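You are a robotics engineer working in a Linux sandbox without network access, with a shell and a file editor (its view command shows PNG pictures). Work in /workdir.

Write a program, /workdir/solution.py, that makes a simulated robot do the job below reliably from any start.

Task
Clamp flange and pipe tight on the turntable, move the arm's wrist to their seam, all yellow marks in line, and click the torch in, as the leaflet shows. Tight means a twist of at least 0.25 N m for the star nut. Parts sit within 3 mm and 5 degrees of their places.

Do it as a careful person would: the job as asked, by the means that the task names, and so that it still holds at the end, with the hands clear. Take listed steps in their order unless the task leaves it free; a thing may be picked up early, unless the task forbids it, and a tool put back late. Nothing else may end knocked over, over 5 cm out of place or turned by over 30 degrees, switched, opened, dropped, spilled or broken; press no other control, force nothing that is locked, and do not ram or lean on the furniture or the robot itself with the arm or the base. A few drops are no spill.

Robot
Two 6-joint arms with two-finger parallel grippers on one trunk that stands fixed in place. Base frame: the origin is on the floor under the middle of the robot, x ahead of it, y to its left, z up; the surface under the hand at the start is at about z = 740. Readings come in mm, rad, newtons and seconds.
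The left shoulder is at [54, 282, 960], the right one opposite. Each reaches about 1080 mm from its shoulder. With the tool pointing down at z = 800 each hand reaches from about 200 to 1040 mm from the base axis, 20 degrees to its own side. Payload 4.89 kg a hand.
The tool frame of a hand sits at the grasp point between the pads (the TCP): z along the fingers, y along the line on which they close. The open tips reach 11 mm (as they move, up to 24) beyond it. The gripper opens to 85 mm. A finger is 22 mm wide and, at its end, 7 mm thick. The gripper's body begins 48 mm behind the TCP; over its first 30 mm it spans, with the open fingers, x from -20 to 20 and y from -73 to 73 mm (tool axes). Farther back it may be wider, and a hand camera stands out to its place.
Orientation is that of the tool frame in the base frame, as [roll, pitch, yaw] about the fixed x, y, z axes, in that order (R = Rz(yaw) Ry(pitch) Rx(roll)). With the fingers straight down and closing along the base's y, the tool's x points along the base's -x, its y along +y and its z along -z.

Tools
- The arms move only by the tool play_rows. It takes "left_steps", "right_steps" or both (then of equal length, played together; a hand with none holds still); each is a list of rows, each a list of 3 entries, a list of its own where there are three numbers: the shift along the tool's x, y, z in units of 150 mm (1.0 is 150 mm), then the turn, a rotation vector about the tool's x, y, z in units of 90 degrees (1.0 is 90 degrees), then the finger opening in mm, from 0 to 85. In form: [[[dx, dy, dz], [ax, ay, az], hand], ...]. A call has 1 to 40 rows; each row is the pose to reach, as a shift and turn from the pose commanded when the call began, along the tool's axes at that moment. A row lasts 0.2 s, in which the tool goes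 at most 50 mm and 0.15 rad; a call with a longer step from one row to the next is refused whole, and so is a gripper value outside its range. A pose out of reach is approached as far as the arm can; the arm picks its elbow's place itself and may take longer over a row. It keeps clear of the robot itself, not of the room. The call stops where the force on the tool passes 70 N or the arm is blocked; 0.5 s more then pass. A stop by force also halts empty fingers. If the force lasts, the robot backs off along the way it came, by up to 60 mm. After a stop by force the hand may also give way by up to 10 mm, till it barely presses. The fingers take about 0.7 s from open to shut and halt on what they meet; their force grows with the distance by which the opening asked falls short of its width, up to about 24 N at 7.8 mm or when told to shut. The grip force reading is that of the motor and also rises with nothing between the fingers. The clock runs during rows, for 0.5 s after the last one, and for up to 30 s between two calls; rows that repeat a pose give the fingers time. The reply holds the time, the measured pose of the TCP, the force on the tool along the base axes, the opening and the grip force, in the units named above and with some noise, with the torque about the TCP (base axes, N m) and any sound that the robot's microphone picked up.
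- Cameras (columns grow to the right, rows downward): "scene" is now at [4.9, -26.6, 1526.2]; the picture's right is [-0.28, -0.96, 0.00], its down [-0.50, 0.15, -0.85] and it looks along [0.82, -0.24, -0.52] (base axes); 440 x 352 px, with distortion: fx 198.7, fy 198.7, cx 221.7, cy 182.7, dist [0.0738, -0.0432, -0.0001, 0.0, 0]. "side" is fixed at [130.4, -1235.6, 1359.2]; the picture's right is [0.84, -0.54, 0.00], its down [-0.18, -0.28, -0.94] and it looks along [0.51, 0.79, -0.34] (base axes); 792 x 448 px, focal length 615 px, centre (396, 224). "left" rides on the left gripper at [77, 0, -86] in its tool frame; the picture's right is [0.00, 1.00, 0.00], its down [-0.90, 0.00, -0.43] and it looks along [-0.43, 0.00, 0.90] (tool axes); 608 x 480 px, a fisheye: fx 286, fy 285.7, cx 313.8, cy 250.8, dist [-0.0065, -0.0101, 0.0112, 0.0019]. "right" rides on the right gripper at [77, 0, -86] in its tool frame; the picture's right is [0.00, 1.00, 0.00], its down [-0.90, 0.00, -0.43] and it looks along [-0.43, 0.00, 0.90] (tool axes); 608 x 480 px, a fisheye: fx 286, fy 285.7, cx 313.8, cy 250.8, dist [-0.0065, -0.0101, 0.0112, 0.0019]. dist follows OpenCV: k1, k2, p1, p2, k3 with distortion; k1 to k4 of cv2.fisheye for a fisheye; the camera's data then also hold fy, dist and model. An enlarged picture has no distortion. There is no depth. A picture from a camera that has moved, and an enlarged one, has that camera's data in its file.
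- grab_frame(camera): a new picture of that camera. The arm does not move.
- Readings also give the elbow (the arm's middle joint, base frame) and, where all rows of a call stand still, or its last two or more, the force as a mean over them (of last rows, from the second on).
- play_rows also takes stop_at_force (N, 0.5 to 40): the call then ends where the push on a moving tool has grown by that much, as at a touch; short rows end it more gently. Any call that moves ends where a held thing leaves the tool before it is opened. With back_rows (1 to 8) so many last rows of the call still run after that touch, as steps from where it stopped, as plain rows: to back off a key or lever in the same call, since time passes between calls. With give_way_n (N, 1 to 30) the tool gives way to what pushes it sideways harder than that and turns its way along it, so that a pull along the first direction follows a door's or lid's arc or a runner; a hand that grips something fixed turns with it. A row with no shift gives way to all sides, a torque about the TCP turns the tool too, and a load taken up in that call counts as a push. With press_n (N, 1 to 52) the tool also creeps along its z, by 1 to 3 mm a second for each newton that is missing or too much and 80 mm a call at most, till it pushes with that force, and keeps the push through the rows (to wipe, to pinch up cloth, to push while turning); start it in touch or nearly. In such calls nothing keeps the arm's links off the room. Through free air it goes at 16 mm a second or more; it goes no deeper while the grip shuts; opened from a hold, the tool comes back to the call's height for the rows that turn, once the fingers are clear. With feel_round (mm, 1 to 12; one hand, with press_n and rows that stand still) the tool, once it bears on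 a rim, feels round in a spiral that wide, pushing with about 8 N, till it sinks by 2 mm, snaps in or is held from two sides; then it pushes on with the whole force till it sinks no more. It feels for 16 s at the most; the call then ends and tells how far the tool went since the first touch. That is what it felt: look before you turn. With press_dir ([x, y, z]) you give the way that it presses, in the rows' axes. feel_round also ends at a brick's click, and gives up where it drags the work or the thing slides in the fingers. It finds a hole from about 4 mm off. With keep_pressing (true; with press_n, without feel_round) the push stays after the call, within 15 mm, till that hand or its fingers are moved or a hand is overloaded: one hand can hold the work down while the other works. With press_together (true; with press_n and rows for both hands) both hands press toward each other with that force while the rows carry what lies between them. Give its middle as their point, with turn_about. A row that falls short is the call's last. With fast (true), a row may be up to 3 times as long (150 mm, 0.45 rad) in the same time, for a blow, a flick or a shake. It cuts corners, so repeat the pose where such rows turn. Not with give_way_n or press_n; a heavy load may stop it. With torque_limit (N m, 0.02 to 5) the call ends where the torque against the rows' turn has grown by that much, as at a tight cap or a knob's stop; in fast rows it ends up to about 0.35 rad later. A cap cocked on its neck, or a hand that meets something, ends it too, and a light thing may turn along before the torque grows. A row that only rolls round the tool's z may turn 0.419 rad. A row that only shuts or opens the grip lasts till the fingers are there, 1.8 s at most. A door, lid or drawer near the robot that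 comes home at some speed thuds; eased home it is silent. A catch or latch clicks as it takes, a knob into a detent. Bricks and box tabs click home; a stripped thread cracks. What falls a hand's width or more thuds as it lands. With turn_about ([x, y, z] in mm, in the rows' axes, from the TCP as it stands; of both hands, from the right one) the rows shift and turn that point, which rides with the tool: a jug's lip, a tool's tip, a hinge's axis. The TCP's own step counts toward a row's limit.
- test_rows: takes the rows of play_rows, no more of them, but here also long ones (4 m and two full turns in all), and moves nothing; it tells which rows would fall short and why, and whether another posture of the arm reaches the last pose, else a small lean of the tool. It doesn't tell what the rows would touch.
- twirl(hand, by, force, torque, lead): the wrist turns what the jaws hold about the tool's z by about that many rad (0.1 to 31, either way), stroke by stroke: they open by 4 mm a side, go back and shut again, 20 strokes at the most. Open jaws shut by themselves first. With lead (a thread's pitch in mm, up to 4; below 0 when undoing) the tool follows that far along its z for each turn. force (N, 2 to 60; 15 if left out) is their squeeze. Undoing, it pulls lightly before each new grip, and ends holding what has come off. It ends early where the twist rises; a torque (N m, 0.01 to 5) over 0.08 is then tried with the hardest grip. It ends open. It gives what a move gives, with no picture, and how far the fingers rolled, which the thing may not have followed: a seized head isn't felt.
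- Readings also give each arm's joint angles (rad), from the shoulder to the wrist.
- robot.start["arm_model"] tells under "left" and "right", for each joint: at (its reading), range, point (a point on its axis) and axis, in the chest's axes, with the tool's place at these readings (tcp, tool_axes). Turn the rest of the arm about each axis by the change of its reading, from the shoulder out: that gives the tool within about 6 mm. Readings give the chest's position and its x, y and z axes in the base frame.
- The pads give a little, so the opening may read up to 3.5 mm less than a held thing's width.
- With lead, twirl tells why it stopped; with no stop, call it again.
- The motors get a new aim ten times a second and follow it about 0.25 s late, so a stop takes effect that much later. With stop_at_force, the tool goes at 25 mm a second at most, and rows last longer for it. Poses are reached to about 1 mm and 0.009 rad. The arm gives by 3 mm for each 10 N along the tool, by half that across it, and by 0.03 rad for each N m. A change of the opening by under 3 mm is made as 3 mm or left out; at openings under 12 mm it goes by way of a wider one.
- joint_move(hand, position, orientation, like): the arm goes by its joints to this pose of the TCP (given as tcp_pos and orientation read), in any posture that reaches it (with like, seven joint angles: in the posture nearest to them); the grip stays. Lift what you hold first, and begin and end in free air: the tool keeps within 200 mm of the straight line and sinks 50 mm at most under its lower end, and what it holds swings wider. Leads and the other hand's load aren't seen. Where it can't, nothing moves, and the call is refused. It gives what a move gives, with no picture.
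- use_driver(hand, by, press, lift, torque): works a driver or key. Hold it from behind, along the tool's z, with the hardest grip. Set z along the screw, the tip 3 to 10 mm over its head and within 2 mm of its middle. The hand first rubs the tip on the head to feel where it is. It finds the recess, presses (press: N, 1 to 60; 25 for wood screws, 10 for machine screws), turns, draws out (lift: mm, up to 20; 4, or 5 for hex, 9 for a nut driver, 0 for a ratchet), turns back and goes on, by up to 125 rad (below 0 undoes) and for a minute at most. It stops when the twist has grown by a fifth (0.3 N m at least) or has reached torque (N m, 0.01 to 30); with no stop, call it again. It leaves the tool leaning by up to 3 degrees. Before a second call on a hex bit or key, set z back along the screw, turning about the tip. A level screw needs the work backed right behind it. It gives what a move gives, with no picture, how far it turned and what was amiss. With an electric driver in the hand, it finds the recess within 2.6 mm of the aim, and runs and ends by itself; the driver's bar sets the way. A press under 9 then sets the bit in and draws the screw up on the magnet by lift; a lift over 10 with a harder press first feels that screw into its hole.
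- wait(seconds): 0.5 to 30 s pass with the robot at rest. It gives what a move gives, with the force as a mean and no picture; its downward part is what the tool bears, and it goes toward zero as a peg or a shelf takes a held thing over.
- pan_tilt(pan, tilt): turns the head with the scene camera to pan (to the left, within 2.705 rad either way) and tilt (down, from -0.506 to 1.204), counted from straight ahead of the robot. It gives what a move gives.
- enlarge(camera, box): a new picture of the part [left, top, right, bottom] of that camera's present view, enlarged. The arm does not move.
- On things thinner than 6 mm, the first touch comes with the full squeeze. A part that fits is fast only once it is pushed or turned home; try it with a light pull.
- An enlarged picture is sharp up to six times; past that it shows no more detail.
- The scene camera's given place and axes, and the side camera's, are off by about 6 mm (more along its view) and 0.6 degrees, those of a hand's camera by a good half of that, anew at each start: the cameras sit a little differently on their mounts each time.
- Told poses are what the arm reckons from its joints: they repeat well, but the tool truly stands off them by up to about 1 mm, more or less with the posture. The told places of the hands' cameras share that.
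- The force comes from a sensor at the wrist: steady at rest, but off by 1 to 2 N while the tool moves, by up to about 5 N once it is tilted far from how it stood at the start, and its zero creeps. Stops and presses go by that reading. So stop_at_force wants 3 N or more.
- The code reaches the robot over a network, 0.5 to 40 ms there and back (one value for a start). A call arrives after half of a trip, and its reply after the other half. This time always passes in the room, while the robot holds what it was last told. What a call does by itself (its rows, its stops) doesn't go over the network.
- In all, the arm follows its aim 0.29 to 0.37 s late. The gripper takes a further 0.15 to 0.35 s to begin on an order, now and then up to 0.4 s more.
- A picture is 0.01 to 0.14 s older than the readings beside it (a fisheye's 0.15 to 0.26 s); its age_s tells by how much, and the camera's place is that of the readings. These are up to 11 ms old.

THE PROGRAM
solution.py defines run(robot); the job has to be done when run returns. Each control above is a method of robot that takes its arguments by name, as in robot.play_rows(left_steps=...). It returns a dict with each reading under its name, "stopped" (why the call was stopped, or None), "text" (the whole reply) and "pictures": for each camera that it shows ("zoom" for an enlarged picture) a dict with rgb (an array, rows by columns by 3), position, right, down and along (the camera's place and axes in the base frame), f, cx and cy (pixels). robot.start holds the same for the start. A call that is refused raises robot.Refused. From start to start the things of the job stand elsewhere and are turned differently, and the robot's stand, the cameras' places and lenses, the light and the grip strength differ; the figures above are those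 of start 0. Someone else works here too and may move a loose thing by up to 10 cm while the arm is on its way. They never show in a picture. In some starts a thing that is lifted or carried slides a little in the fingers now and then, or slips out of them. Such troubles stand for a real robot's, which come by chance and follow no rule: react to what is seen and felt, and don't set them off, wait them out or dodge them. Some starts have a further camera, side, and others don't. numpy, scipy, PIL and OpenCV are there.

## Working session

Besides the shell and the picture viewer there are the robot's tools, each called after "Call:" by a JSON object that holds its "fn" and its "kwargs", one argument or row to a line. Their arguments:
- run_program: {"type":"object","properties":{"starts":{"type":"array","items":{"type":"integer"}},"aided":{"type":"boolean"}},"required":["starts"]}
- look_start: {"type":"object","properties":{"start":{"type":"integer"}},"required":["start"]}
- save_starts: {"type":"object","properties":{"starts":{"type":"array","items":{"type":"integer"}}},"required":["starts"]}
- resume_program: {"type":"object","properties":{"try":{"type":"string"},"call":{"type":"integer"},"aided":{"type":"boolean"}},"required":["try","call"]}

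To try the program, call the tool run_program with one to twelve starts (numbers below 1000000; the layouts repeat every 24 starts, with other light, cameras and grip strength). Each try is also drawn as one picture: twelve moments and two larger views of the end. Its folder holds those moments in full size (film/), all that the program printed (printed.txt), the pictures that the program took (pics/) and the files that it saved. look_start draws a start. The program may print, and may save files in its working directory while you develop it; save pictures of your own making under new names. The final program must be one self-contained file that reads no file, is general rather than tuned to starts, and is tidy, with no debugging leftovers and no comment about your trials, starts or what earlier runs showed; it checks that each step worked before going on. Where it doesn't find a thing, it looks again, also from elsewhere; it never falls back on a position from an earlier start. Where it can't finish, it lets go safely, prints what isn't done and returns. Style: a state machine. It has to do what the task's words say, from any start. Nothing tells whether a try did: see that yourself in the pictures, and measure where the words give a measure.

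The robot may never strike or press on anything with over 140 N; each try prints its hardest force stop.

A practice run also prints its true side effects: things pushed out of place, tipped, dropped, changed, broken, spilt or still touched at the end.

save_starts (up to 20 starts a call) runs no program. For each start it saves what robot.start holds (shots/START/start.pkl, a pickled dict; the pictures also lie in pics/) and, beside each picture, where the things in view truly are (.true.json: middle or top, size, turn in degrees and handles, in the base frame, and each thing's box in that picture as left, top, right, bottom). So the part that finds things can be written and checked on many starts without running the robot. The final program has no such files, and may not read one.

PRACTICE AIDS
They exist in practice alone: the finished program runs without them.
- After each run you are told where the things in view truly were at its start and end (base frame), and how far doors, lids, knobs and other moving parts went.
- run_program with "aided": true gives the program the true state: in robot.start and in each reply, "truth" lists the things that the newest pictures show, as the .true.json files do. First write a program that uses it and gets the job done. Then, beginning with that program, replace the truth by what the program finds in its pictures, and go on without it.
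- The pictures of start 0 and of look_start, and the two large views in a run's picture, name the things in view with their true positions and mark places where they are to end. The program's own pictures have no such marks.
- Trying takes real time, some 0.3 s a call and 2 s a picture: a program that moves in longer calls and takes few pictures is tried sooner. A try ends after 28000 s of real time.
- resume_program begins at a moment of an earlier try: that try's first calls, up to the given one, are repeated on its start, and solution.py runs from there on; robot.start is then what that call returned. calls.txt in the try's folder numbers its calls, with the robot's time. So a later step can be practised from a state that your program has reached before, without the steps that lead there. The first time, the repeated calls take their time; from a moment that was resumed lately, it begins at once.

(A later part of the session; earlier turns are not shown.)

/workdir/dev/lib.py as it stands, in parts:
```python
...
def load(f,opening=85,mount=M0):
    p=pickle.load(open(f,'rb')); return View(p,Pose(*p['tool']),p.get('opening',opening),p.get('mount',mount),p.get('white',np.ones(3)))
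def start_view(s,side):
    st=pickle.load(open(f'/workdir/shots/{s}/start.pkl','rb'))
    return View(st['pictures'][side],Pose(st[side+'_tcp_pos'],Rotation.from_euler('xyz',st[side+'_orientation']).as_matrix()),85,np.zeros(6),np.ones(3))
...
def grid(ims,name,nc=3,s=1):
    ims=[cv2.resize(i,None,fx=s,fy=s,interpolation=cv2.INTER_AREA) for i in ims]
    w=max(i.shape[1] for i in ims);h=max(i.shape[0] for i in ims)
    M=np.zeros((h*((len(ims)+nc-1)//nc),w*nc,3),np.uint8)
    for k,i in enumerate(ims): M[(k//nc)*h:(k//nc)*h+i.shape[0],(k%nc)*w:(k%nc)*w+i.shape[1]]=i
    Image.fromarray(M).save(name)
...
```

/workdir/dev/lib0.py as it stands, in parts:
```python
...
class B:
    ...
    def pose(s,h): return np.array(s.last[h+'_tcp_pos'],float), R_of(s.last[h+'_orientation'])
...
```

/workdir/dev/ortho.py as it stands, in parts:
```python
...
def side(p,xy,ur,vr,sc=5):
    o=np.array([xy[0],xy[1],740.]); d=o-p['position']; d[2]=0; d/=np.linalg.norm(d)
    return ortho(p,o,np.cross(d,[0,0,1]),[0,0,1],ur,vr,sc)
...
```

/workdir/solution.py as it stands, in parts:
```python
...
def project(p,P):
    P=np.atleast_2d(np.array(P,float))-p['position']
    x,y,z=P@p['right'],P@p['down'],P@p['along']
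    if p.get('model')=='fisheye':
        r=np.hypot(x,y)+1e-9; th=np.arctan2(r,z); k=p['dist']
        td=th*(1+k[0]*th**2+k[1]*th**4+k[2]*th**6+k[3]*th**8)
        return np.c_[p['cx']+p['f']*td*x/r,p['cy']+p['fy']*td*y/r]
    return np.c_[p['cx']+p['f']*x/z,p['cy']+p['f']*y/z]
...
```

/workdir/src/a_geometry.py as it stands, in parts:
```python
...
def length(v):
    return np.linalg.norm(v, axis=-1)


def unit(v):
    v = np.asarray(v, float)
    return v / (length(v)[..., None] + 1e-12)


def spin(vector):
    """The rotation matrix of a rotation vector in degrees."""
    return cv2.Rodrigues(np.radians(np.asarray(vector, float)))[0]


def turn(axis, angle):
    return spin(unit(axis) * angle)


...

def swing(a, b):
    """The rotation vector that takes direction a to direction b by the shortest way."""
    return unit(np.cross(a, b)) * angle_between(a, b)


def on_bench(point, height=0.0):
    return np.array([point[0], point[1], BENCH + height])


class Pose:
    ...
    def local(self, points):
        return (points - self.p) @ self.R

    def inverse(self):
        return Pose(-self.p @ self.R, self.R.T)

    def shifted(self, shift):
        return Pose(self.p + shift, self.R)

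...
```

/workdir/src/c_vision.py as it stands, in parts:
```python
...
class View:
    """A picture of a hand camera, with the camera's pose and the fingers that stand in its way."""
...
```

```bash
cd /workdir; cat > src/e_hand.py <<'E'
# ---------------------------------------------------------------------------- moving a hand

DOWN = np.diag([-1.0, 1, -1])
UPPER_ARM_LENGTH, FOREARM_LENGTH, LINK_RADIUS = 425.0, 392.2, 55.0
WRIST_BACK, WRIST_AHEAD, WRIST_ASIDE = 242.0, 99.7, 133.5
MOST_STRETCH, MOST_ROLL = 814.0, 168.0


class Mishap(Exception):
    """A step has not gone as planned."""


@dataclass
class Load:
    thing: Thing
    pose: Pose              # in the tool's frame


class Hand:
    """One arm: its readings, its kinematics, its camera and its plain moves."""

    def __init__(self, robot, side):
        self.robot, self.side = robot, side
        self.inward = 1 if side == "right" else -1
        self.shoulder = np.add(robot.start["chest position"], robot.start["arm_model"][side]["point"][0])
        self.lens = robot.start["pictures"][side]
        self.mount, self.white = np.zeros(6), np.ones(3)
        self.grip, self.load = 85, None
        self.read(robot.start)
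        self.aim = self.pose

    def read(self, reply):
        readings = {key[len(self.side) + 1:]: value for key, value in reply.items() if key.startswith(self.side)}
        self.pose = Pose(readings["tcp_pos"], Rotation.from_euler("xyz", readings["orientation"]).as_matrix())
        self.force = np.array(readings.get("mean force", readings["wrist_force"]))
        self.torque = np.array(readings["wrist_torque"])
        self.opening, self.reply = readings["opening"], reply

    def heard(self, sound):
        return any("heard" in line and sound in line for line in self.reply["text"].splitlines())

    # kinematics

    def wrist(self, p, z):
        """The wrist's centre from the shoulder, the normal of the arm's plane and the fifth joint's axis."""
        centre = p - WRIST_BACK * z - self.shoulder
        azimuth = np.arctan2(centre[1], centre[0]) - np.arcsin(
            self.inward * min(WRIST_ASIDE / length(centre[:2]), 1))
        normal = np.array([-np.sin(azimuth), np.cos(azimuth), 0])
        return centre, normal, unit(np.cross(z, normal))

    def roll(self, pose):
        axis = self.wrist(pose.p, pose.z)[2]
        return np.degrees(np.arctan2(axis @ pose.y, -axis @ pose.x))

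    def rolled(self, p, z, roll=0.0):
        """The tool's pose with the last joint at that angle; at 0 the camera is on the shoulder's side."""
        x = turn(z, roll) @ -self.wrist(p, z)[2]
        return Pose(p, np.array([x, np.cross(z, x), z]).T)

    def leaning(self, p, lean, roll=0.0):
        """A pose with the fingers down and leaning away from the shoulder by that angle."""
        away = unit((p - self.shoulder) * [1, 1, 0])
        return self.rolled(p, turn(np.cross(away, Z), lean) @ -Z, roll)

    def links(self, pose):
        """Points along the forearm and the wrist, or None if the arm can't take that pose."""
        centre, normal, axis = self.wrist(pose.p, pose.z)
        bend = centre - WRIST_AHEAD * axis
        end = bend - self.inward * WRIST_ASIDE * normal
        stretch = length(end)
        if not 280 < stretch < MOST_STRETCH or abs(pose.z @ normal) > 0.88 or abs(self.roll(pose)) > MOST_ROLL:
            return None
        cosine = (UPPER_ARM_LENGTH ** 2 + stretch ** 2 - FOREARM_LENGTH ** 2) / (2 * UPPER_ARM_LENGTH * stretch)
        elbow = turn(normal, -np.degrees(np.arccos(cosine))) @ unit(end) * UPPER_ARM_LENGTH
        return self.shoulder + np.vstack([np.linspace(elbow, end, 12), np.linspace(end, bend, 4),
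                                          np.linspace(bend, centre, 4)])

    def between(self, a, b, step, turn_step=7.0):
        """Poses from a to b on a straight line, with the last joint staying within its range."""
        rolls, tilt = (self.roll(a), self.roll(b)), swing(a.z, b.z)
        count = 1 + int(max(length(b.p - a.p) / step, angle_of(a.R.T @ b.R) / turn_step))
        while True:
            poses = [self.rolled(a.p + t * (b.p - a.p), spin(t * tilt) @ a.z, np.interp(t, (0, 1), rolls))
                     for t in np.linspace(0, 1, count + 1)]
            if all(angle_of(p.R.T @ q.R) < turn_step + 1 for p, q in zip(poses, poses[1:])) or count > 200:
                return poses[1:]
            count += 2

    # moves

    def move(self, *goals, step=40, rest=0, grip=None, **options):
        """Goes through the goals in rows of that length, and rests for some rows. True if it was stopped."""
        poses = []
        for a, b in zip((self.aim, *goals), goals):
            poses += poses[-1:] + self.between(a, b, step)
        poses += [goals[-1]] * rest
        self.grip = self.grip if grip is None else grip
        while poses:
            near = list(itertools.takewhile(lambda p: angle_of(self.aim.R.T @ p.R) < 160, poses[:40]))
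            poses = poses[len(near):]
            if self.play(near, **options):
                return True
        return False

    def play(self, poses, **options):
        steps = [self.aim.inverse() @ pose for pose in poses]
        rows = [[(s.p / 150).tolist(), (Rotation.from_matrix(s.R).as_rotvec(degrees=True) / 90).tolist(),
                 float(self.grip)] for s in steps]
        self.read(self.robot.play_rows(**{self.side + "_steps": rows}, **options))
        stopped, goal = bool(self.reply["stopped"]), poses[-1]
        if stopped or "press_n" in options or length(self.pose.p - goal.p) > 2.5:
            self.aim = self.pose
        elif length(steps[-1].p) > 0.5 and angle_of(steps[-1].R) < 0.35:
            way, miss = unit(goal.p - self.aim.p), self.pose.p - goal.p
            self.aim = self.pose.shifted(-way * (miss @ way))
        else:
            self.aim = goal
        self.mind_load()
        return stopped

    def mind_load(self):
        if self.load and self.opening < self.load.thing.width - 12:
            name, self.load = self.load.thing.name, None
            raise Mishap(f"the {name} slipped out")

    def travel(self, *goals, **options):
        """A move through free air."""
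        if self.move(*goals, **options) or length(self.pose.p - goals[-1].p) > 6:
            raise Mishap(f"the {self.side} hand didn't get through: {self.reply['stopped']}")

    def set_fingers(self, opening):
        self.load = None
        self.move(self.aim, grip=opening)

    def wait(self):
        self.read(self.robot.wait(seconds=0.5))
        self.mind_load()

    # pictures

    def look(self):
        picture = self.robot.grab_frame(camera=self.side)["pictures"][self.side]
        return View(picture, self.pose, self.opening, self.mount, self.white)

    def look_at(self, point, radius):
        """An enlarged picture of what lies within that radius of the point."""
        seen = (self.pose @ CAMERA).local(point)
        size = np.array(self.lens["rgb"].shape[1::-1])
        half = np.clip(self.lens["f"] * radius / length(seen), 51, 200)
        middle = np.clip(project(self.lens, seen[None])[0], half, size - half)
        box = [int(v) for v in (*(middle - half), *(middle + half))]
        picture = self.robot.enlarge(camera=self.side, box=box)["pictures"]["zoom"]
        return View(picture, self.pose, self.opening, self.mount, self.white)


E
python - <<'E'
import re
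f='/workdir/src/a_geometry.py'; s=open(f).read()
s=s.replace('''def swing(a, b):''','''def angle_of(R):
    return np.degrees(np.arccos(np.clip((np.trace(R) - 1) / 2, -1, 1)))


def swing(a, b):''')
open(f,'w').write(s)
E
cat > dev/wrap.py <<'E'
# ---- development wrapper: logging and saving of pictures
import pickle, time
from PIL import Image
np.set_printoptions(precision=1,suppress=True,linewidth=200)
COUNT=[0]; TRUTH={}
def _log(h,tag):
    r=h.reply; extra=[l for l in r['text'].split('\n') if not l.startswith(('left','right_','right joints','chest','head','time_s','stops so far'))]
    print(f"{r['time_s']:6.1f} {h.side[0]} {tag}",h.pose.p-Z*740,'z',np.round(h.pose.z,2).tolist(),'q6 %.0f'%h.roll(h.pose),'F',h.force,'T',np.round(h.torque,2).tolist(),'op',h.opening,' '.join(extra)[:300])
_read=Hand.read
def _r(self,reply):
    _read(self,reply); _log(self,'')
Hand.read=_r
def _saver(f):
    def g(self,*a,**k):
        v=f(self,*a,**k); COUNT[0]+=1; v.number=COUNT[0]
        p=dict(v.lens,tool=(v.tool.p,v.tool.R),opening=self.opening,mount=self.mount,white=self.white,side=self.side,truth=dict(TRUTH))
        ok,buf=cv2.imencode('.png',p.pop('rgb')[...,::-1]); p['png']=buf.tobytes()
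        pickle.dump(p,open(f'v{COUNT[0]:03d}.pkl','wb')); print(f'       view {COUNT[0]} {f.__name__} {self.side}')
        return v
    return g
Hand.look=_saver(Hand.look); Hand.look_at=_saver(Hand.look_at)
E
cat > dev/e7.py <<'E'
def run(robot):
    L,R=Hand(robot,'left'),Hand(robot,'right')
    R.travel(R.leaning(on_bench((650,-420),400),20)); 
    L.travel(Pose(on_bench((650,130),400),turn(Y,-20)@DOWN)); L.look(); R.look()
    L.travel(Pose(on_bench((500,430),350),DOWN))
    R.travel(Pose(on_bench((650,-120),380),turn(Y,-20)@DOWN)); R.look()
E
cat src/[a-z]_*.py dev/wrap.py dev/e7.py > solution.py; python - <<'E'
exec(open('/workdir/dev/lib.py').read())
class Rb: start=pickle.load(open('/workdir/shots/0/start.pkl','rb'))
for side in('left','right'):
    h=Hand(Rb,side); print(h.roll(h.pose),np.degrees(Rb.start[side+'_joint angles'][-1]),h.links(h.pose)[0],Rb.start[side+'_elbow'])
    p=Pose(h.pose.p,turn(Z,30)@turn(Y,-20)@DOWN); q=h.rolled(p.p,p.z,h.roll(p)); print(angle_of(p.R.T@q.R), h.leaning(h.pose.p,20).z)
E
```

```text
-2.4297679253649207 2.291831180523293 [ 149.39  416.14 1375.35] [149.1, 409.0, 1376.1]
8.192668841484951e-05 [ 0.33 -0.09 -0.94]
-3.411804474402752 -3.3804509912718568 [ 158.15 -425.92 1373.35] [157.9, -419.0, 1373.0]
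8.197116303319222e-05 [ 0.34  0.06 -0.94]
```

Call:
{"fn": "run_program", "kwargs": {
  "starts": [0,1,2,3,4,5,6,7,8,9,10,11]
}}

```text
start 0: the program ran to its end; ended at 8 s after 7 calls; force stops 0; side effects: none; picture: runs/013_start0/film.png
truly, at the start (base frame, mm): copper mandrel middle [706.0, -52.0, 758.0], turned -99.0 degrees; steel flange middle [851.0, 43.0, 746.0], turned 94.0 degrees; pipe stub middle [718.0, 58.0, 765.0], turned -52.0 degrees; brass clamp washer middle [983.0, 39.0, 745.0], turned -174.0 degrees; star nut middle [796.0, 250.0, 755.0], turned -110.0 degrees; teaching torch middle [893.0, -489.0, 756.0], turned -45.0 degrees; forearm middle [788.0, -352.0, 910.0], turned to 45.0 degrees (shut 15.0, open 120.0); wrist middle [743.0, -412.0, 901.0], turned to 0.0 degrees (shut 0.0, open 60.0); upper arm middle [856.0, -340.0, 945.0], turned to 90.0 degrees (shut -15.0, open 105.0)
truly, at the end (base frame, mm): copper mandrel middle [706.0, -52.0, 758.0], turned -99.0 degrees; steel flange middle [851.0, 43.0, 746.0], turned 94.0 degrees; pipe stub middle [718.0, 58.0, 765.0], turned -52.0 degrees; brass clamp washer middle [983.0, 39.0, 745.0], turned -174.0 degrees; star nut middle [796.0, 250.0, 755.0], turned -110.0 degrees; teaching torch middle [893.0, -489.0, 756.0], turned -45.0 degrees; forearm middle [788.0, -352.0, 910.0], turned to 45.0 degrees (shut 15.0, open 120.0); upper arm middle [856.0, -340.0, 945.0], turned to 90.0 degrees (shut -15.0, open 105.0); wrist middle [743.0, -412.0, 901.0], turned to 0.0 degrees (shut 0.0, open 60.0)
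truly, parts that move: forearm turns from 15 (shut) to 120 (open) degrees: 45 at the start, 45 to 45 on the way, 45 at the end; wrist turns from 0 (shut) to 60 (open) degrees: 0 at the start, 0 to 0 on the way, 0 at the end; upper arm turns from -15 (shut) to 105 (open) degrees: 90 at the start, 90 to 90 on the way, 90 at the end
   0.0 l  [633.4 262.3 350.8] z [0.0, 0.0, -1.0] q6 -2 F [0. 0. 0.] T [0.0, 0.0, 0.0] op 85.2 
   0.0 r  [ 655.  -321.7  351. ] z [0.0, -0.0, -1.0] q6 -3 F [0. 0. 0.] T [0.0, 0.0, 0.0] op 85.2 
   1.4 r  [ 650.  -420.   400.1] z [0.34, -0.0, -0.94] q6 0 F [-0.8  0.6 -0.5] T [-0.1, -0.13, -0.08] op 85.2 
   2.9 l  [649.3 129.7 400.4] z [0.34, 0.0, -0.94] q6 -16 F [ 0.8 -0.1 -0.2] T [0.01, 0.12, -0.05] op 85.2 
       view 1 look left
       view 2 look right
   5.3 l  [499.8 430.1 349.7] z [0.0, -0.0, -1.0] q6 19 F [-0.2 -0.8  0.5] T [0.14, -0.02, -0.02] op 85.2 
   7.5 r  [ 650.  -119.3  380.2] z [0.34, -0.01, -0.94] q6 17 F [-0.2  0.5 -0.5] T [-0.06, -0.06, -0.07] op 85.2 
       view 3 look right

start 1: the program ran to its end; ended at 9 s after 7 calls; force stops 0; side effects: none; picture: runs/013_start1/film.png
truly, at the start (base frame, mm): copper mandrel middle [844.0, 55.0, 758.0], turned 43.0 degrees; steel flange middle [728.0, 75.0, 746.0], turned 124.0 degrees; pipe stub middle [939.0, 47.0, 765.0], turned 107.0 degrees; brass clamp washer middle [722.0, 191.0, 745.0], turned 83.0 degrees; star nut middle [872.0, 166.0, 755.0], turned -170.0 degrees; teaching torch middle [908.0, -583.0, 756.0], turned -143.0 degrees; wrist middle [743.0, -412.0, 901.0], turned to 0.0 degrees (shut 0.0, open 60.0); forearm middle [788.0, -352.0, 910.0], turned to 45.0 degrees (shut 15.0, open 120.0); upper arm middle [856.0, -340.0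, 945.0], turned to 90.0 degrees (shut -15.0, open 105.0)
truly, at the end (base frame, mm): copper mandrel middle [844.0, 55.0, 758.0], turned 43.0 degrees; steel flange middle [728.0, 75.0, 746.0], turned 124.0 degrees; pipe stub middle [939.0, 47.0, 765.0], turned 107.0 degrees; brass clamp washer middle [722.0, 191.0, 745.0], turned 83.0 degrees; star nut middle [872.0, 166.0, 755.0], turned -170.0 degrees; teaching torch middle [908.0, -583.0, 756.0], turned -143.0 degrees; forearm middle [788.0, -352.0, 910.0], turned to 45.0 degrees (shut 15.0, open 120.0); upper arm middle [856.0, -340.0, 945.0], turned to 90.0 degrees (shut -15.0, open 105.0); wrist middle [743.0, -412.0, 901.0], turned to 0.0 degrees (shut 0.0, open 60.0)
truly, parts that move: wrist turns from 0 (shut) to 60 (open) degrees: 0 at the start, 0 to 0 on the way, 0 at the end; forearm turns from 15 (shut) to 120 (open) degrees: 45 at the start, 45 to 45 on the way, 45 at the end; upper arm turns from -15 (shut) to 105 (open) degrees: 90 at the start, 90 to 90 on the way, 90 at the end
   0.0 l  [514.5 222.2 402.4] z [-0.0, 0.0, -1.0] q6 -8 F [0. 0. 0.] T [0.0, 0.0, 0.0] op 85.2 
   0.0 r  [ 500.2 -252.8  395.2] z [0.0, 0.0, -1.0] q6 4 F [0. 0. 0.] T [0.0, 0.0, 0.0] op 85.2 
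   1.9 r  [ 649.9 -419.5  400.3] z [0.34, 0.0, -0.94] q6 -0 F [0.6 1.2 0. ] T [-0.18, 0.1, -0.04] op 85.2 
   3.6 l  [649.8 129.6 399.9] z [0.34, -0.0, -0.94] q6 -16 F [-1.8 -0.8 -0.2] T [0.05, -0.26, 0.05] op 85.2 
       view 1 look left
       view 2 look right
   6.2 l  [499.6 429.9 349.4] z [0.0, -0.0, -1.0] q6 19 F [ 0.1 -0.5  0.7] T [0.07, 0.0, -0.02] op 85.2 
   8.5 r  [ 649.6 -119.7  379.9] z [0.34, -0.0, -0.94] q6 17 F [0.2 1.4 0.4] T [-0.21, 0.03, -0.04] op 85.2 
       view 3 look right

start 2: the program ran to its end; ended at 9 s after 7 calls; force stops 0; side effects: none; picture: runs/013_start2/film.png
truly, at the start (base frame, mm): copper mandrel middle [736.0, 141.0, 758.0], turned 162.0 degrees; steel flange middle [679.0, -191.0, 746.0], turned 37.0 degrees; pipe stub middle [907.0, 12.0, 765.0], turned 82.0 degrees; brass clamp washer middle [696.0, -28.0, 745.0], turned -7.0 degrees; star nut middle [750.0, 52.0, 755.0], turned 103.0 degrees; teaching torch middle [822.0, -486.0, 756.0], turned -158.0 degrees; forearm middle [788.0, -352.0, 910.0], turned to 45.0 degrees (shut 15.0, open 120.0); wrist middle [743.0, -412.0, 901.0], turned to 0.0 degrees (shut 0.0, open 60.0); upper arm middle [856.0, -340.0, 945.0], turned to 90.0 degrees (shut -15.0, open 105.0)
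truly, at the end (base frame, mm): copper mandrel middle [736.0, 141.0, 758.0], turned 162.0 degrees; steel flange middle [679.0, -191.0, 746.0], turned 37.0 degrees; pipe stub middle [907.0, 12.0, 765.0], turned 82.0 degrees; brass clamp washer middle [696.0, -28.0, 745.0], turned -7.0 degrees; star nut middle [750.0, 52.0, 755.0], turned 103.0 degrees; teaching torch middle [822.0, -486.0, 756.0], turned -158.0 degrees; forearm middle [788.0, -352.0, 910.0], turned to 45.0 degrees (shut 15.0, open 120.0); upper arm middle [856.0, -340.0, 945.0], turned to 90.0 degrees (shut -15.0, open 105.0); wrist middle [743.0, -412.0, 901.0], turned to 0.0 degrees (shut 0.0, open 60.0)
truly, parts that move: forearm turns from 15 (shut) to 120 (open) degrees: 45 at the start, 45 to 45 on the way, 45 at the end; wrist turns from 0 (shut) to 60 (open) degrees: 0 at the start, 0 to 0 on the way, 0 at the end; upper arm turns from -15 (shut) to 105 (open) degrees: 90 at the start, 90 to 90 on the way, 90 at the end
   0.0 l  [505.8 241.4 426.4] z [0.0, 0.0, -1.0] q6 -6 F [0. 0. 0.] T [0.0, 0.0, 0.0] op 85.2 
   0.0 r  [ 524.5 -197.4  416.4] z [-0.0, 0.0, -1.0] q6 11 F [0. 0. 0.] T [0.0, 0.0, 0.0] op 85.2 
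   2.1 r  [ 649.7 -420.5  400. ] z [0.34, 0.0, -0.94] q6 -0 F [0.1 0.7 0.6] T [-0.12, 0.09, -0.03] op 85.2 
   3.8 l  [650.2 129.9 400.5] z [0.34, 0.01, -0.94] q6 -16 F [-0.3 -0.8 -0.5] T [0.11, -0.07, 0.0] op 85.2 
       view 1 look left
       view 2 look right
   6.4 l  [499.7 429.4 349.9] z [0.01, -0.0, -1.0] q6 19 F [ 0.2  0.2 -0.2] T [-0.02, 0.03, -0.01] op 85.2 
   8.7 r  [ 650.5 -119.9  380. ] z [0.34, -0.01, -0.94] q6 17 F [ 0.6 -0.9  0.1] T [0.12, 0.12, 0.06] op 85.2 
       view 3 look right

start 3: the program ran to its end; ended at 8 s after 7 calls; force stops 0; side effects: none; picture: runs/013_start3/film.png
truly, at the start (base frame, mm): copper mandrel middle [682.0, -50.0, 758.0], turned 112.0 degrees; steel flange middle [863.0, -20.0, 746.0], turned -2.0 degrees; pipe stub middle [810.0, 100.0, 765.0], turned 31.0 degrees; brass clamp washer middle [674.0, -263.0, 745.0], turned -90.0 degrees; star nut middle [679.0, 38.0, 755.0], turned -146.0 degrees; teaching torch middle [861.0, -600.0, 754.0], turned 129.0 degrees; wrist middle [743.0, -512.0, 901.0], turned to 0.0 degrees (shut 0.0, open 60.0); forearm middle [788.0, -452.0, 910.0], turned to 45.0 degrees (shut 15.0, open 120.0); upper arm middle [856.0, -440.0, 945.0], turned to 90.0 degrees (shut -15.0, open 105.0)
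truly, at the end (base frame, mm): copper mandrel middle [682.0, -50.0, 758.0], turned 112.0 degrees; steel flange middle [863.0, -20.0, 746.0], turned -2.0 degrees; pipe stub middle [810.0, 100.0, 765.0], turned 31.0 degrees; brass clamp washer middle [674.0, -263.0, 745.0], turned -90.0 degrees; star nut middle [679.0, 38.0, 755.0], turned -146.0 degrees; teaching torch middle [861.0, -600.0, 754.0], turned 129.0 degrees; forearm middle [788.0, -452.0, 910.0], turned to 45.0 degrees (shut 15.0, open 120.0); upper arm middle [856.0, -440.0, 945.0], turned to 90.0 degrees (shut -15.0, open 105.0)
truly, parts that move: wrist turns from 0 (shut) to 60 (open) degrees: 0 at the start, 0 to 0 on the way, 0 at the end; forearm turns from 15 (shut) to 120 (open) degrees: 45 at the start, 45 to 45 on the way, 45 at the end; upper arm turns from -15 (shut) to 105 (open) degrees: 90 at the start, 90 to 90 on the way, 90 at the end
   0.0 l  [538.9 153.7 336.5] z [0.0, -0.0, -1.0] q6 -15 F [0. 0. 0.] T [0.0, 0.0, 0.0] op 85.3 
   0.0 r  [ 561.7 -363.3  339.9] z [0.0, -0.0, -1.0] q6 -9 F [0. 0. 0.] T [0.0, 0.0, 0.0] op 85.3 
   1.5 r  [ 649.7 -420.2  400.2] z [0.34, 0.0, -0.94] q6 -0 F [-0.4  0.1 -0.9] T [0.01, -0.11, 0.01] op 85.3 
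   3.0 l  [649.6 130.2 400. ] z [0.34, -0.0, -0.94] q6 -15 F [-1.7  0.7 -0.1] T [-0.15, -0.22, -0.06] op 85.3 
       view 1 look left
       view 2 look right
   5.6 l  [499.7 429.5 350.2] z [0.0, -0.01, -1.0] q6 19 F [ 0.3 -0.4  0.1] T [0.07, 0.03, 0.0] op 85.3 
   7.9 r  [ 649.8 -120.   380.3] z [0.34, -0.0, -0.94] q6 17 F [ 0.   0.  -0.1] T [0.02, -0.02, 0.02] op 85.3 
       view 3 look right

start 4: the program ran to its end; ended at 9 s after 7 calls; force stops 0; side effects: none; picture: runs/013_start4/film.png
truly, at the start (base frame, mm): copper mandrel middle [753.0, 144.0, 758.0], turned 108.0 degrees; steel flange middle [715.0, -36.0, 746.0], turned -85.0 degrees; pipe stub middle [884.0, 116.0, 765.0], turned -170.0 degrees; brass clamp washer middle [786.0, 217.0, 745.0], turned 154.0 degrees; star nut middle [751.0, 35.0, 755.0], turned 14.0 degrees; teaching torch middle [777.0, -596.0, 756.0], turned -115.0 degrees; wrist middle [793.0, -362.0, 901.0], turned to 0.0 degrees (shut 0.0, open 60.0); forearm middle [838.0, -302.0, 910.0], turned to 45.0 degrees (shut 15.0, open 120.0); upper arm middle [906.0, -290.0, 945.0], turned to 90.0 degrees (shut -15.0, open 105.0)
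truly, at the end (base frame, mm): copper mandrel middle [753.0, 144.0, 758.0], turned 108.0 degrees; steel flange middle [715.0, -36.0, 746.0], turned -85.0 degrees; pipe stub middle [884.0, 116.0, 765.0], turned -170.0 degrees; brass clamp washer middle [786.0, 217.0, 745.0], turned 154.0 degrees; star nut middle [751.0, 35.0, 755.0], turned 14.0 degrees; teaching torch middle [777.0, -596.0, 756.0], turned -115.0 degrees; forearm middle [838.0, -302.0, 910.0], turned to 45.0 degrees (shut 15.0, open 120.0); upper arm middle [906.0, -290.0, 945.0], turned to 90.0 degrees (shut -15.0, open 105.0); wrist middle [793.0, -362.0, 901.0], turned to 0.0 degrees (shut 0.0, open 60.0)
truly, parts that move: wrist turns from 0 (shut) to 60 (open) degrees: 0 at the start, 0 to 0 on the way, 0 at the end; forearm turns from 15 (shut) to 120 (open) degrees: 45 at the start, 45 to 45 on the way, 45 at the end; upper arm turns from -15 (shut) to 105 (open) degrees: 90 at the start, 90 to 90 on the way, 90 at the end
   0.0 l  [615.6 340.9 324.5] z [0.0, -0.0, -1.0] q6 6 F [0. 0. 0.] T [0.0, 0.0, 0.0] op 85.3 
   0.0 r  [ 514.1 -223.7  411.1] z [-0.0, 0.0, -1.0] q6 8 F [0. 0. 0.] T [0.0, 0.0, 0.0] op 85.3 
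   1.9 r  [ 650.1 -419.8  400.4] z [0.34, 0.0, -0.94] q6 -0 F [ 0.7  0.3 -0.2] T [-0.11, 0.11, -0.01] op 85.3 
   3.8 l  [649.7 129.5 400.1] z [0.34, 0.0, -0.94] q6 -15 F [-0.5  0.3  0. ] T [-0.04, -0.06, -0.05] op 85.3 
       view 1 look left
       view 2 look right
   6.3 l  [499.2 430.5 350.3] z [0.0, -0.0, -1.0] q6 19 F [0.3 0.1 0.3] T [0.01, 0.04, 0.02] op 85.3 
   8.8 r  [ 650.1 -119.8  380.1] z [0.34, -0.0, -0.94] q6 16 F [0.5 0.2 0.2] T [-0.07, 0.1, 0.01] op 85.3 
       view 3 look right

start 5: the program ran to its end; ended at 8 s after 7 calls; force stops 0; side effects: none; picture: runs/013_start5/film.png
truly, at the start (base frame, mm): copper mandrel middle [838.0, -34.0, 758.0], turned -101.0 degrees; steel flange middle [783.0, 75.0, 746.0], turned -12.0 degrees; pipe stub middle [701.0, 83.0, 765.0], turned 128.0 degrees; brass clamp washer middle [875.0, 37.0, 745.0], turned -107.0 degrees; star nut middle [731.0, -68.0, 755.0], turned -116.0 degrees; teaching torch middle [903.0, -629.0, 756.0], turned -117.0 degrees; forearm middle [788.0, -402.0, 910.0], turned to 45.0 degrees (shut 15.0, open 120.0); wrist middle [743.0, -462.0, 901.0], turned to 0.0 degrees (shut 0.0, open 60.0); upper arm middle [856.0, -390.0, 945.0], turned to 90.0 degrees (shut -15.0, open 105.0)
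truly, at the end (base frame, mm): copper mandrel middle [838.0, -34.0, 758.0], turned -101.0 degrees; steel flange middle [783.0, 75.0, 746.0], turned -12.0 degrees; pipe stub middle [701.0, 83.0, 765.0], turned 128.0 degrees; brass clamp washer middle [875.0, 37.0, 745.0], turned -107.0 degrees; star nut middle [731.0, -68.0, 755.0], turned -116.0 degrees; teaching torch middle [903.0, -629.0, 756.0], turned -117.0 degrees; forearm middle [788.0, -402.0, 910.0], turned to 45.0 degrees (shut 15.0, open 120.0); upper arm middle [856.0, -390.0, 945.0], turned to 90.0 degrees (shut -15.0, open 105.0); wrist middle [743.0, -462.0, 901.0], turned to 0.0 degrees (shut 0.0, open 60.0)
truly, parts that move: forearm turns from 15 (shut) to 120 (open) degrees: 45 at the start, 45 to 45 on the way, 45 at the end; wrist turns from 0 (shut) to 60 (open) degrees: 0 at the start, 0 to 0 on the way, 0 at the end; upper arm turns from -15 (shut) to 105 (open) degrees: 90 at the start, 90 to 90 on the way, 90 at the end
   0.0 l  [575.8 178.6 389.8] z [-0.0, -0.0, -1.0] q6 -11 F [0. 0. 0.] T [0.0, 0.0, 0.0] op 85.3 
   0.0 r  [ 510.  -233.   340.4] z [0.0, 0.0, -1.0] q6 7 F [0. 0. 0.] T [0.0, 0.0, 0.0] op 85.3 
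   2.1 r  [ 650.2 -420.2  400.6] z [0.34, 0.0, -0.94] q6 -0 F [ 0.9  1.4 -0.3] T [-0.21, 0.12, -0.06] op 85.3 
   3.3 l  [649.6 129.9 400.3] z [0.34, 0.0, -0.94] q6 -16 F [-0.1  0.8  0. ] T [-0.13, -0.02, -0.05] op 85.3 
       view 1 look left
       view 2 look right
   5.8 l  [499.7 430.4 350.3] z [0.0, -0.0, -1.0] q6 19 F [-0.2  0.   0.3] T [0.02, -0.01, 0.01] op 85.3 
   8.1 r  [ 650.3 -120.3  379.5] z [0.34, -0.01, -0.94] q6 17 F [ 0.7  1.4 -0.1] T [-0.17, 0.1, -0.03] op 85.3 
       view 3 look right

start 6: the program ran to its end; ended at 9 s after 7 calls; force stops 0; side effects: none; picture: runs/013_start6/film.png
truly, at the start (base frame, mm): copper mandrel middle [855.0, 89.0, 758.0], turned -64.0 degrees; steel flange middle [675.0, -139.0, 746.0], turned -159.0 degrees; pipe stub middle [662.0, 218.0, 765.0], turned -118.0 degrees; brass clamp washer middle [837.0, 190.0, 745.0], turned 149.0 degrees; star nut middle [691.0, 4.0, 755.0], turned 166.0 degrees; teaching torch middle [1042.0, -404.0, 756.0], turned -7.0 degrees; forearm middle [788.0, -302.0, 910.0], turned to 45.0 degrees (shut 15.0, open 120.0); wrist middle [743.0, -362.0, 901.0], turned to 0.0 degrees (shut 0.0, open 60.0); upper arm middle [856.0, -290.0, 945.0], turned to 90.0 degrees (shut -15.0, open 105.0)
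truly, at the end (base frame, mm): copper mandrel middle [855.0, 89.0, 758.0], turned -64.0 degrees; steel flange middle [675.0, -139.0, 746.0], turned -159.0 degrees; pipe stub middle [662.0, 218.0, 765.0], turned -118.0 degrees; brass clamp washer middle [837.0, 190.0, 745.0], turned 149.0 degrees; star nut middle [691.0, 4.0, 755.0], turned 166.0 degrees; teaching torch middle [1042.0, -404.0, 756.0], turned -7.0 degrees; forearm middle [788.0, -302.0, 910.0], turned to 45.0 degrees (shut 15.0, open 120.0); upper arm middle [856.0, -290.0, 945.0], turned to 90.0 degrees (shut -15.0, open 105.0); wrist middle [743.0, -362.0, 901.0], turned to 0.0 degrees (shut 0.0, open 60.0)
truly, parts that move: forearm turns from 15 (shut) to 120 (open) degrees: 45 at the start, 45 to 45 on the way, 45 at the end; wrist turns from 0 (shut) to 60 (open) degrees: 0 at the start, 0 to 0 on the way, 0 at the end; upper arm turns from -15 (shut) to 105 (open) degrees: 90 at the start, 90 to 90 on the way, 90 at the end
   0.0 l  [496.8 260.6 354.1] z [-0.0, -0.0, -1.0] q6 -3 F [0. 0. 0.] T [0.0, 0.0, 0.0] op 85.2 
   0.0 r  [ 542.4 -141.9  340. ] z [-0.0, -0.0, -1.0] q6 16 F [0. 0. 0.] T [0.0, 0.0, 0.0] op 85.2 
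   2.4 r  [ 649.6 -420.2  399.3] z [0.34, 0.0, -0.94] q6 -0 F [-0.1  0.1  0.1] T [-0.03, -0.01, 0.0] op 85.2 
   4.3 l  [649.7 129.5 399.7] z [0.34, -0.0, -0.94] q6 -16 F [ 1.2  0.1 -1.7] T [0.0, 0.1, -0.05] op 85.2 
       view 1 look left
       view 2 look right
   6.8 l  [499.  430.2 350.2] z [0.01, 0.0, -1.0] q6 19 F [ 0.1 -0.5  0.3] T [0.06, 0.0, -0.02] op 85.2 
   9.2 r  [ 649.9 -119.3  380.4] z [0.34, -0.0, -0.94] q6 16 F [1.  0.  0.9] T [0.02, 0.14, 0.02] op 85.2 
       view 3 look right

start 7: the program ran to its end; ended at 9 s after 7 calls; force stops 0; side effects: none; picture: runs/013_start7/film.png
truly, at the start (base frame, mm): copper mandrel middle [853.0, 97.0, 758.0], turned -42.0 degrees; steel flange middle [671.0, -36.0, 746.0], turned 93.0 degrees; pipe stub middle [813.0, 237.0, 765.0], turned -88.0 degrees; brass clamp washer middle [693.0, -197.0, 745.0], turned -74.0 degrees; star nut middle [682.0, 43.0, 755.0], turned 95.0 degrees; teaching torch middle [906.0, -453.0, 756.0], turned -112.0 degrees; forearm middle [788.0, -302.0, 910.0], turned to 45.0 degrees (shut 15.0, open 120.0); wrist middle [743.0, -362.0, 901.0], turned to 0.0 degrees (shut 0.0, open 60.0); upper arm middle [856.0, -290.0, 945.0], turned to 90.0 degrees (shut -15.0, open 105.0)
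truly, at the end (base frame, mm): copper mandrel middle [853.0, 97.0, 758.0], turned -42.0 degrees; steel flange middle [671.0, -36.0, 746.0], turned 93.0 degrees; pipe stub middle [813.0, 237.0, 765.0], turned -88.0 degrees; brass clamp washer middle [693.0, -197.0, 745.0], turned -74.0 degrees; star nut middle [682.0, 43.0, 755.0], turned 95.0 degrees; teaching torch middle [906.0, -453.0, 756.0], turned -112.0 degrees; forearm middle [788.0, -302.0, 910.0], turned to 45.0 degrees (shut 15.0, open 120.0); upper arm middle [856.0, -290.0, 945.0], turned to 90.0 degrees (shut -15.0, open 105.0); wrist middle [743.0, -362.0, 901.0], turned to 0.0 degrees (shut 0.0, open 60.0)
truly, parts that move: forearm turns from 15 (shut) to 120 (open) degrees: 45 at the start, 45 to 45 on the way, 45 at the end; wrist turns from 0 (shut) to 60 (open) degrees: 0 at the start, 0 to 0 on the way, 0 at the end; upper arm turns from -15 (shut) to 105 (open) degrees: 90 at the start, 90 to 90 on the way, 90 at the end
   0.0 l  [514.4 224.3 354.1] z [0.0, 0.0, -1.0] q6 -8 F [0. 0. 0.] T [0.0, 0.0, 0.0] op 85.1 
   0.0 r  [ 538.3 -155.2  331.7] z [-0.0, -0.0, -1.0] q6 15 F [0. 0. 0.] T [0.0, 0.0, 0.0] op 85.1 
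   2.3 r  [ 649.9 -420.7  400.2] z [0.34, 0.0, -0.94] q6 -0 F [-0.6  0.9  0.5] T [-0.11, -0.06, -0.04] op 85.1 
   4.0 l  [649.9 129.9 400.5] z [0.34, -0.0, -0.94] q6 -16 F [ 0.6  0.9 -0.2] T [-0.12, 0.07, -0.05] op 85.1 
       view 1 look left
       view 2 look right
   6.9 l  [499.8 430.  349.8] z [0.0, -0.0, -1.0] q6 19 F [ 1.  -0.6 -0.1] T [0.09, 0.14, 0.0] op 85.1 
   9.2 r  [ 650.4 -119.6  379.5] z [0.34, -0.01, -0.94] q6 17 F [-0.5 -0.3  0.3] T [0.06, -0.07, 0.03] op 85.1 
       view 3 look right

start 8: the program ran to its end; ended at 9 s after 7 calls; force stops 0; side effects: none; picture: runs/013_start8/film.png
truly, at the start (base frame, mm): copper mandrel middle [832.0, 105.0, 758.0], turned 34.0 degrees; steel flange middle [836.0, 190.0, 746.0], turned -86.0 degrees; pipe stub middle [925.0, 173.0, 765.0], turned 66.0 degrees; brass clamp washer middle [740.0, -22.0, 745.0], turned -12.0 degrees; star nut middle [965.0, 256.0, 755.0], turned -66.0 degrees; teaching torch middle [857.0, -449.0, 754.0], turned -154.0 degrees; wrist middle [793.0, -312.0, 901.0], turned to 0.0 degrees (shut 0.0, open 60.0); forearm middle [838.0, -252.0, 910.0], turned to 45.0 degrees (shut 15.0, open 120.0); upper arm middle [906.0, -240.0, 945.0], turned to 90.0 degrees (shut -15.0, open 105.0)
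truly, at the end (base frame, mm): copper mandrel middle [832.0, 105.0, 758.0], turned 34.0 degrees; steel flange middle [836.0, 190.0, 746.0], turned -86.0 degrees; pipe stub middle [925.0, 173.0, 765.0], turned 66.0 degrees; brass clamp washer middle [740.0, -22.0, 745.0], turned -12.0 degrees; star nut middle [965.0, 256.0, 755.0], turned -66.0 degrees; teaching torch middle [857.0, -449.0, 754.0], turned -154.0 degrees; forearm middle [838.0, -252.0, 910.0], turned to 45.0 degrees (shut 15.0, open 120.0); wrist middle [793.0, -312.0, 901.0], turned to 0.0 degrees (shut 0.0, open 60.0); upper arm middle [906.0, -240.0, 945.0], turned to 90.0 degrees (shut -15.0, open 105.0)
truly, parts that move: wrist turns from 0 (shut) to 60 (open) degrees: 0 at the start, 0 to 0 on the way, 0 at the end; forearm turns from 15 (shut) to 120 (open) degrees: 45 at the start, 45 to 45 on the way, 45 at the end; upper arm turns from -15 (shut) to 105 (open) degrees: 90 at the start, 90 to 90 on the way, 90 at the end
   0.0 l  [500.4 253.1 402.4] z [-0.0, 0.0, -1.0] q6 -4 F [0. 0. 0.] T [0.0, 0.0, 0.0] op 85.1 
   0.0 r  [ 520.9 -207.4  412.2] z [0.0, 0.0, -1.0] q6 10 F [0. 0. 0.] T [0.0, 0.0, 0.0] op 85.1 
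   2.1 r  [ 650.1 -420.1  399.8] z [0.34, -0.0, -0.94] q6 0 F [ 1.2 -0.6 -0.4] T [0.07, 0.14, 0.05] op 85.1 
   3.8 l  [649.8 129.8 400.1] z [0.34, 0.0, -0.94] q6 -16 F [-0.8  0.  -0.4] T [0.01, -0.14, 0.0] op 85.1 
       view 1 look left
       view 2 look right
   6.4 l  [499.9 430.2 350. ] z [0.0, -0.0, -1.0] q6 19 F [ 0.1 -0.1 -0.2] T [0.06, 0.03, -0.01] op 85.1 
   8.7 r  [ 650.4 -119.9  380.1] z [0.34, -0.0, -0.94] q6 17 F [ 0.6 -0.6 -0.8] T [0.1, 0.04, 0.05] op 85.1 
       view 3 look right

start 9: the program ran to its end; ended at 8 s after 7 calls; force stops 0; side effects: none; picture: runs/013_start9/film.png
truly, at the start (base frame, mm): copper mandrel middle [847.0, 16.0, 758.0], turned -178.0 degrees; steel flange middle [687.0, -36.0, 746.0], turned 108.0 degrees; pipe stub middle [927.0, 22.0, 765.0], turned -140.0 degrees; brass clamp washer middle [910.0, 128.0, 745.0], turned -10.0 degrees; star nut middle [956.0, 220.0, 755.0], turned -24.0 degrees; teaching torch middle [801.0, -510.0, 756.0], turned 110.0 degrees; forearm middle [788.0, -352.0, 910.0], turned to 45.0 degrees (shut 15.0, open 120.0); wrist middle [743.0, -412.0, 901.0], turned to 0.0 degrees (shut 0.0, open 60.0); upper arm middle [856.0, -340.0, 945.0], turned to 90.0 degrees (shut -15.0, open 105.0)
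truly, at the end (base frame, mm): copper mandrel middle [847.0, 16.0, 758.0], turned -178.0 degrees; steel flange middle [687.0, -36.0, 746.0], turned 108.0 degrees; pipe stub middle [927.0, 22.0, 765.0], turned -140.0 degrees; brass clamp washer middle [910.0, 128.0, 745.0], turned -10.0 degrees; star nut middle [956.0, 220.0, 755.0], turned -24.0 degrees; teaching torch middle [801.0, -510.0, 756.0], turned 110.0 degrees; forearm middle [788.0, -352.0, 910.0], turned to 45.0 degrees (shut 15.0, open 120.0); upper arm middle [856.0, -340.0, 945.0], turned to 90.0 degrees (shut -15.0, open 105.0); wrist middle [743.0, -412.0, 901.0], turned to 0.0 degrees (shut 0.0, open 60.0)
truly, parts that move: forearm turns from 15 (shut) to 120 (open) degrees: 45 at the start, 45 to 45 on the way, 45 at the end; wrist turns from 0 (shut) to 60 (open) degrees: 0 at the start, 0 to 0 on the way, 0 at the end; upper arm turns from -15 (shut) to 105 (open) degrees: 90 at the start, 90 to 90 on the way, 90 at the end
   0.0 l  [525.5 195.4 423.9] z [0.0, 0.0, -1.0] q6 -11 F [0. 0. 0.] T [0.0, 0.0, 0.0] op 85.2 
   0.0 r  [ 631.7 -284.8  353.1] z [0.0, 0.0, -1.0] q6 0 F [0. 0. 0.] T [0.0, 0.0, 0.0] op 85.2 
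   1.5 r  [ 650.1 -420.1  400.3] z [0.34, 0.01, -0.94] q6 -0 F [0.3 0.8 1. ] T [-0.13, 0.1, -0.07] op 85.2 
   2.9 l  [649.6 130.1 400.2] z [0.34, -0.0, -0.94] q6 -16 F [ 0.7  1.6 -1. ] T [-0.23, 0.04, -0.06] op 85.2 
       view 1 look left
       view 2 look right
   5.5 l  [499.  429.8 349.9] z [0.0, -0.01, -1.0] q6 19 F [ 0.  -0.1  0.3] T [0.01, 0.0, 0.0] op 85.2 
   7.7 r  [ 650.2 -120.   379.7] z [0.34, -0.0, -0.94] q6 17 F [-0.5  0.5  0.9] T [-0.08, -0.05, -0.04] op 85.2 
       view 3 look right

start 10: the program ran to its end; ended at 8 s after 7 calls; force stops 0; side effects: none; picture: runs/013_start10/film.png
truly, at the start (base frame, mm): copper mandrel middle [803.0, 180.0, 758.0], turned -149.0 degrees; steel flange middle [679.0, -217.0, 746.0], turned 27.0 degrees; pipe stub middle [687.0, 15.0, 765.0], turned -1.0 degrees; brass clamp washer middle [663.0, 129.0, 745.0], turned -106.0 degrees; star nut middle [989.0, 139.0, 755.0], turned 39.0 degrees; teaching torch middle [865.0, -473.0, 756.0], turned 29.0 degrees; forearm middle [788.0, -352.0, 910.0], turned to 45.0 degrees (shut 15.0, open 120.0); wrist middle [743.0, -412.0, 901.0], turned to 0.0 degrees (shut 0.0, open 60.0); upper arm middle [856.0, -340.0, 945.0], turned to 90.0 degrees (shut -15.0, open 105.0)
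truly, at the end (base frame, mm): copper mandrel middle [803.0, 180.0, 758.0], turned -149.0 degrees; steel flange middle [679.0, -217.0, 746.0], turned 27.0 degrees; pipe stub middle [687.0, 15.0, 765.0], turned -1.0 degrees; brass clamp washer middle [663.0, 129.0, 745.0], turned -106.0 degrees; star nut middle [989.0, 139.0, 755.0], turned 39.0 degrees; teaching torch middle [865.0, -473.0, 756.0], turned 29.0 degrees; forearm middle [788.0, -352.0, 910.0], turned to 45.0 degrees (shut 15.0, open 120.0); upper arm middle [856.0, -340.0, 945.0], turned to 90.0 degrees (shut -15.0, open 105.0); wrist middle [743.0, -412.0, 901.0], turned to 0.0 degrees (shut 0.0, open 60.0)
truly, parts that move: forearm turns from 15 (shut) to 120 (open) degrees: 45 at the start, 45 to 45 on the way, 45 at the end; wrist turns from 0 (shut) to 60 (open) degrees: 0 at the start, 0 to 0 on the way, 0 at the end; upper arm turns from -15 (shut) to 105 (open) degrees: 90 at the start, 90 to 90 on the way, 90 at the end
   0.0 l  [517.  217.  391.6] z [-0.0, -0.0, -1.0] q6 -8 F [0. 0. 0.] T [0.0, 0.0, 0.0] op 85.1 
   0.0 r  [ 638.4 -249.5  347.3] z [0.0, 0.0, -1.0] q6 4 F [0. 0. 0.] T [0.0, 0.0, 0.0] op 85.1 
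   1.7 r  [ 649.1 -420.2  400.2] z [0.34, -0.0, -0.94] q6 0 F [ 0.3 -0.3  1. ] T [-0.01, 0.12, 0.0] op 85.1 
   3.1 l  [649.3 129.8 400.1] z [0.34, 0.0, -0.94] q6 -16 F [-1.8  1.5  0.2] T [-0.24, -0.22, -0.08] op 85.1 
       view 1 look left
       view 2 look right
   5.7 l  [499.6 430.  349.8] z [0.0, -0.01, -1.0] q6 19 F [-0.4 -0.4  0.3] T [0.06, -0.05, 0.0] op 85.1 
   8.0 r  [ 650.  -119.3  379.5] z [0.34, -0.0, -0.94] q6 17 F [ 0.3 -0.9  1.2] T [0.08, 0.1, 0.03] op 85.1 
       view 3 look right

start 11: the program ran to its end; ended at 7 s after 7 calls; force stops 0; side effects: none; picture: runs/013_start11/film.png
truly, at the start (base frame, mm): copper mandrel middle [654.0, -19.0, 758.0], turned -2.0 degrees; steel flange middle [715.0, -121.0, 746.0], turned -150.0 degrees; pipe stub middle [929.0, -11.0, 765.0], turned 58.0 degrees; brass clamp washer middle [848.0, 77.0, 745.0], turned -144.0 degrees; star nut middle [730.0, 140.0, 755.0], turned -137.0 degrees; teaching torch middle [782.0, -682.0, 756.0], turned -162.0 degrees; wrist middle [743.0, -412.0, 901.0], turned to 0.0 degrees (shut 0.0, open 60.0); forearm middle [788.0, -352.0, 910.0], turned to 45.0 degrees (shut 15.0, open 120.0); upper arm middle [856.0, -340.0, 945.0], turned to 90.0 degrees (shut -15.0, open 105.0)
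truly, at the end (base frame, mm): copper mandrel middle [654.0, -19.0, 758.0], turned -2.0 degrees; steel flange middle [715.0, -121.0, 746.0], turned -150.0 degrees; pipe stub middle [929.0, -11.0, 765.0], turned 58.0 degrees; brass clamp washer middle [848.0, 77.0, 745.0], turned -144.0 degrees; star nut middle [730.0, 140.0, 755.0], turned -137.0 degrees; teaching torch middle [782.0, -682.0, 756.0], turned -162.0 degrees; forearm middle [788.0, -352.0, 910.0], turned to 45.0 degrees (shut 15.0, open 120.0); upper arm middle [856.0, -340.0, 945.0], turned to 90.0 degrees (shut -15.0, open 105.0); wrist middle [743.0, -412.0, 901.0], turned to 0.0 degrees (shut 0.0, open 60.0)
truly, parts that move: wrist turns from 0 (shut) to 60 (open) degrees: 0 at the start, 0 to 0 on the way, 0 at the end; forearm turns from 15 (shut) to 120 (open) degrees: 45 at the start, 45 to 45 on the way, 45 at the end; upper arm turns from -15 (shut) to 105 (open) degrees: 90 at the start, 90 to 90 on the way, 90 at the end
   0.0 l  [572.9 195.1 413.2] z [-0.0, -0.0, -1.0] q6 -10 F [0. 0. 0.] T [0.0, 0.0, 0.0] op 85.2 
   0.0 r  [ 662.7 -385.8  333.6] z [0.0, -0.0, -1.0] q6 -10 F [0. 0. 0.] T [0.0, 0.0, 0.0] op 85.2 
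   1.4 r  [ 649.8 -420.   399.6] z [0.34, -0.0, -0.94] q6 0 F [-0.3  0.1  0. ] T [0.0, -0.06, -0.01] op 85.2 
   2.7 l  [649.6 130.  400.3] z [0.34, 0.0, -0.94] q6 -16 F [-1.1 -0.4  0.5] T [0.04, -0.14, 0.0] op 85.2 
       view 1 look left
       view 2 look right
   5.1 l  [499.1 429.9 350.5] z [0.0, -0.01, -1.0] q6 19 F [ 0.  -0.4  0.2] T [0.08, 0.0, -0.02] op 85.2 
   7.3 r  [ 650.5 -119.9  380.2] z [0.34, -0.0, -0.94] q6 16 F [ 0.1 -0.8  0.4] T [0.13, 0.01, 0.04] op 85.2 
       view 3 look right
```

```bash
cd /workdir; python - <<'E'
s=open('dev/wrap.py').read()
s=s.replace("COUNT=[0]; TRUTH={}","COUNT=[0]; TRUTH={}\n_LOG=open('log.txt','w',buffering=1); _print=print\ndef note(*a): _print(*a,file=_LOG)\ndef print(*a): _print(*a); note('>>',*a)")
s=s.replace('    print(f"{r[','    note(f"{r[').replace("print(f'       view","note(f'       view")
open('dev/wrap.py','w').write(s)
s=open('dev/lib.py').read()
s=s.replace("p=pickle.load(open(f,'rb')); return","p=pickle.load(open(f,'rb'))\n    if 'png' in p: p['rgb']=cv2.imdecode(np.frombuffer(p['png'],np.uint8),1)[...,::-1]\n    return")
open('dev/lib.py','w').write(s)
E
ls -la --time-style=full-iso runs/013_start{0,1,2,3}/v001.pkl runs/013_start0; python - <<'E'
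exec(open('/workdir/dev/lib.py').read())
grid([load(f'runs/013_start{s}/v00{k}.pkl').rgb.astype(np.uint8)[::-1,::-1].copy() for s in (0,6,8) for k in (1,3,2)],'my/a.png',3)
E
```

```text
-rw-r--r-- 1 agent agent 414716 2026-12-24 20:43:29.369743207 +0000 runs/013_start0/v001.pkl
-rw-r--r-- 1 agent agent 468625 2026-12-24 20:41:46.187334029 +0000 runs/013_start1/v001.pkl
-rw-r--r-- 1 agent agent 412406 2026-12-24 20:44:53.526021761 +0000 runs/013_start2/v001.pkl
-rw-r--r-- 1 agent agent 412966 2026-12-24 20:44:50.915832186 +0000 runs/013_start3/v001.pkl

runs/013_start0:
total 2188
drwxr-xr-x  4 agent agent   4096 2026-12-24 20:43:51.499338609 +0000 .
drwxr-xr-x 25 agent agent   4096 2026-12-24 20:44:44.995340564 +0000 ..
-rw-r--r--  1 agent agent    129 1970-01-01 00:00:00.000000000 +0000 calls.txt
drwxr-xr-x  2 agent agent   4096 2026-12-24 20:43:51.491338608 +0000 film
-rw-r--r--  1 agent agent 958537 1970-01-01 00:00:00.000000000 +0000 film.png
drwxr-xr-x  2 agent agent   4096 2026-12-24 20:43:41.347338238 +0000 pics
-rw-r--r--  1 agent agent    708 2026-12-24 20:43:41.380091641 +0000 printed.txt
-rw-r--r--  1 agent agent  30490 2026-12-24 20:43:18.440460588 +0000 solution.py
-rw-r--r--  1 agent agent 414716 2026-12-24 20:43:29.369743207 +0000 v001.pkl
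-rw-r--r--  1 agent agent 400026 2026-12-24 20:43:32.282765783 +0000 v002.pkl
-rw-r--r--  1 agent agent 400598 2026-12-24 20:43:41.380091641 +0000 v003.pkl
```

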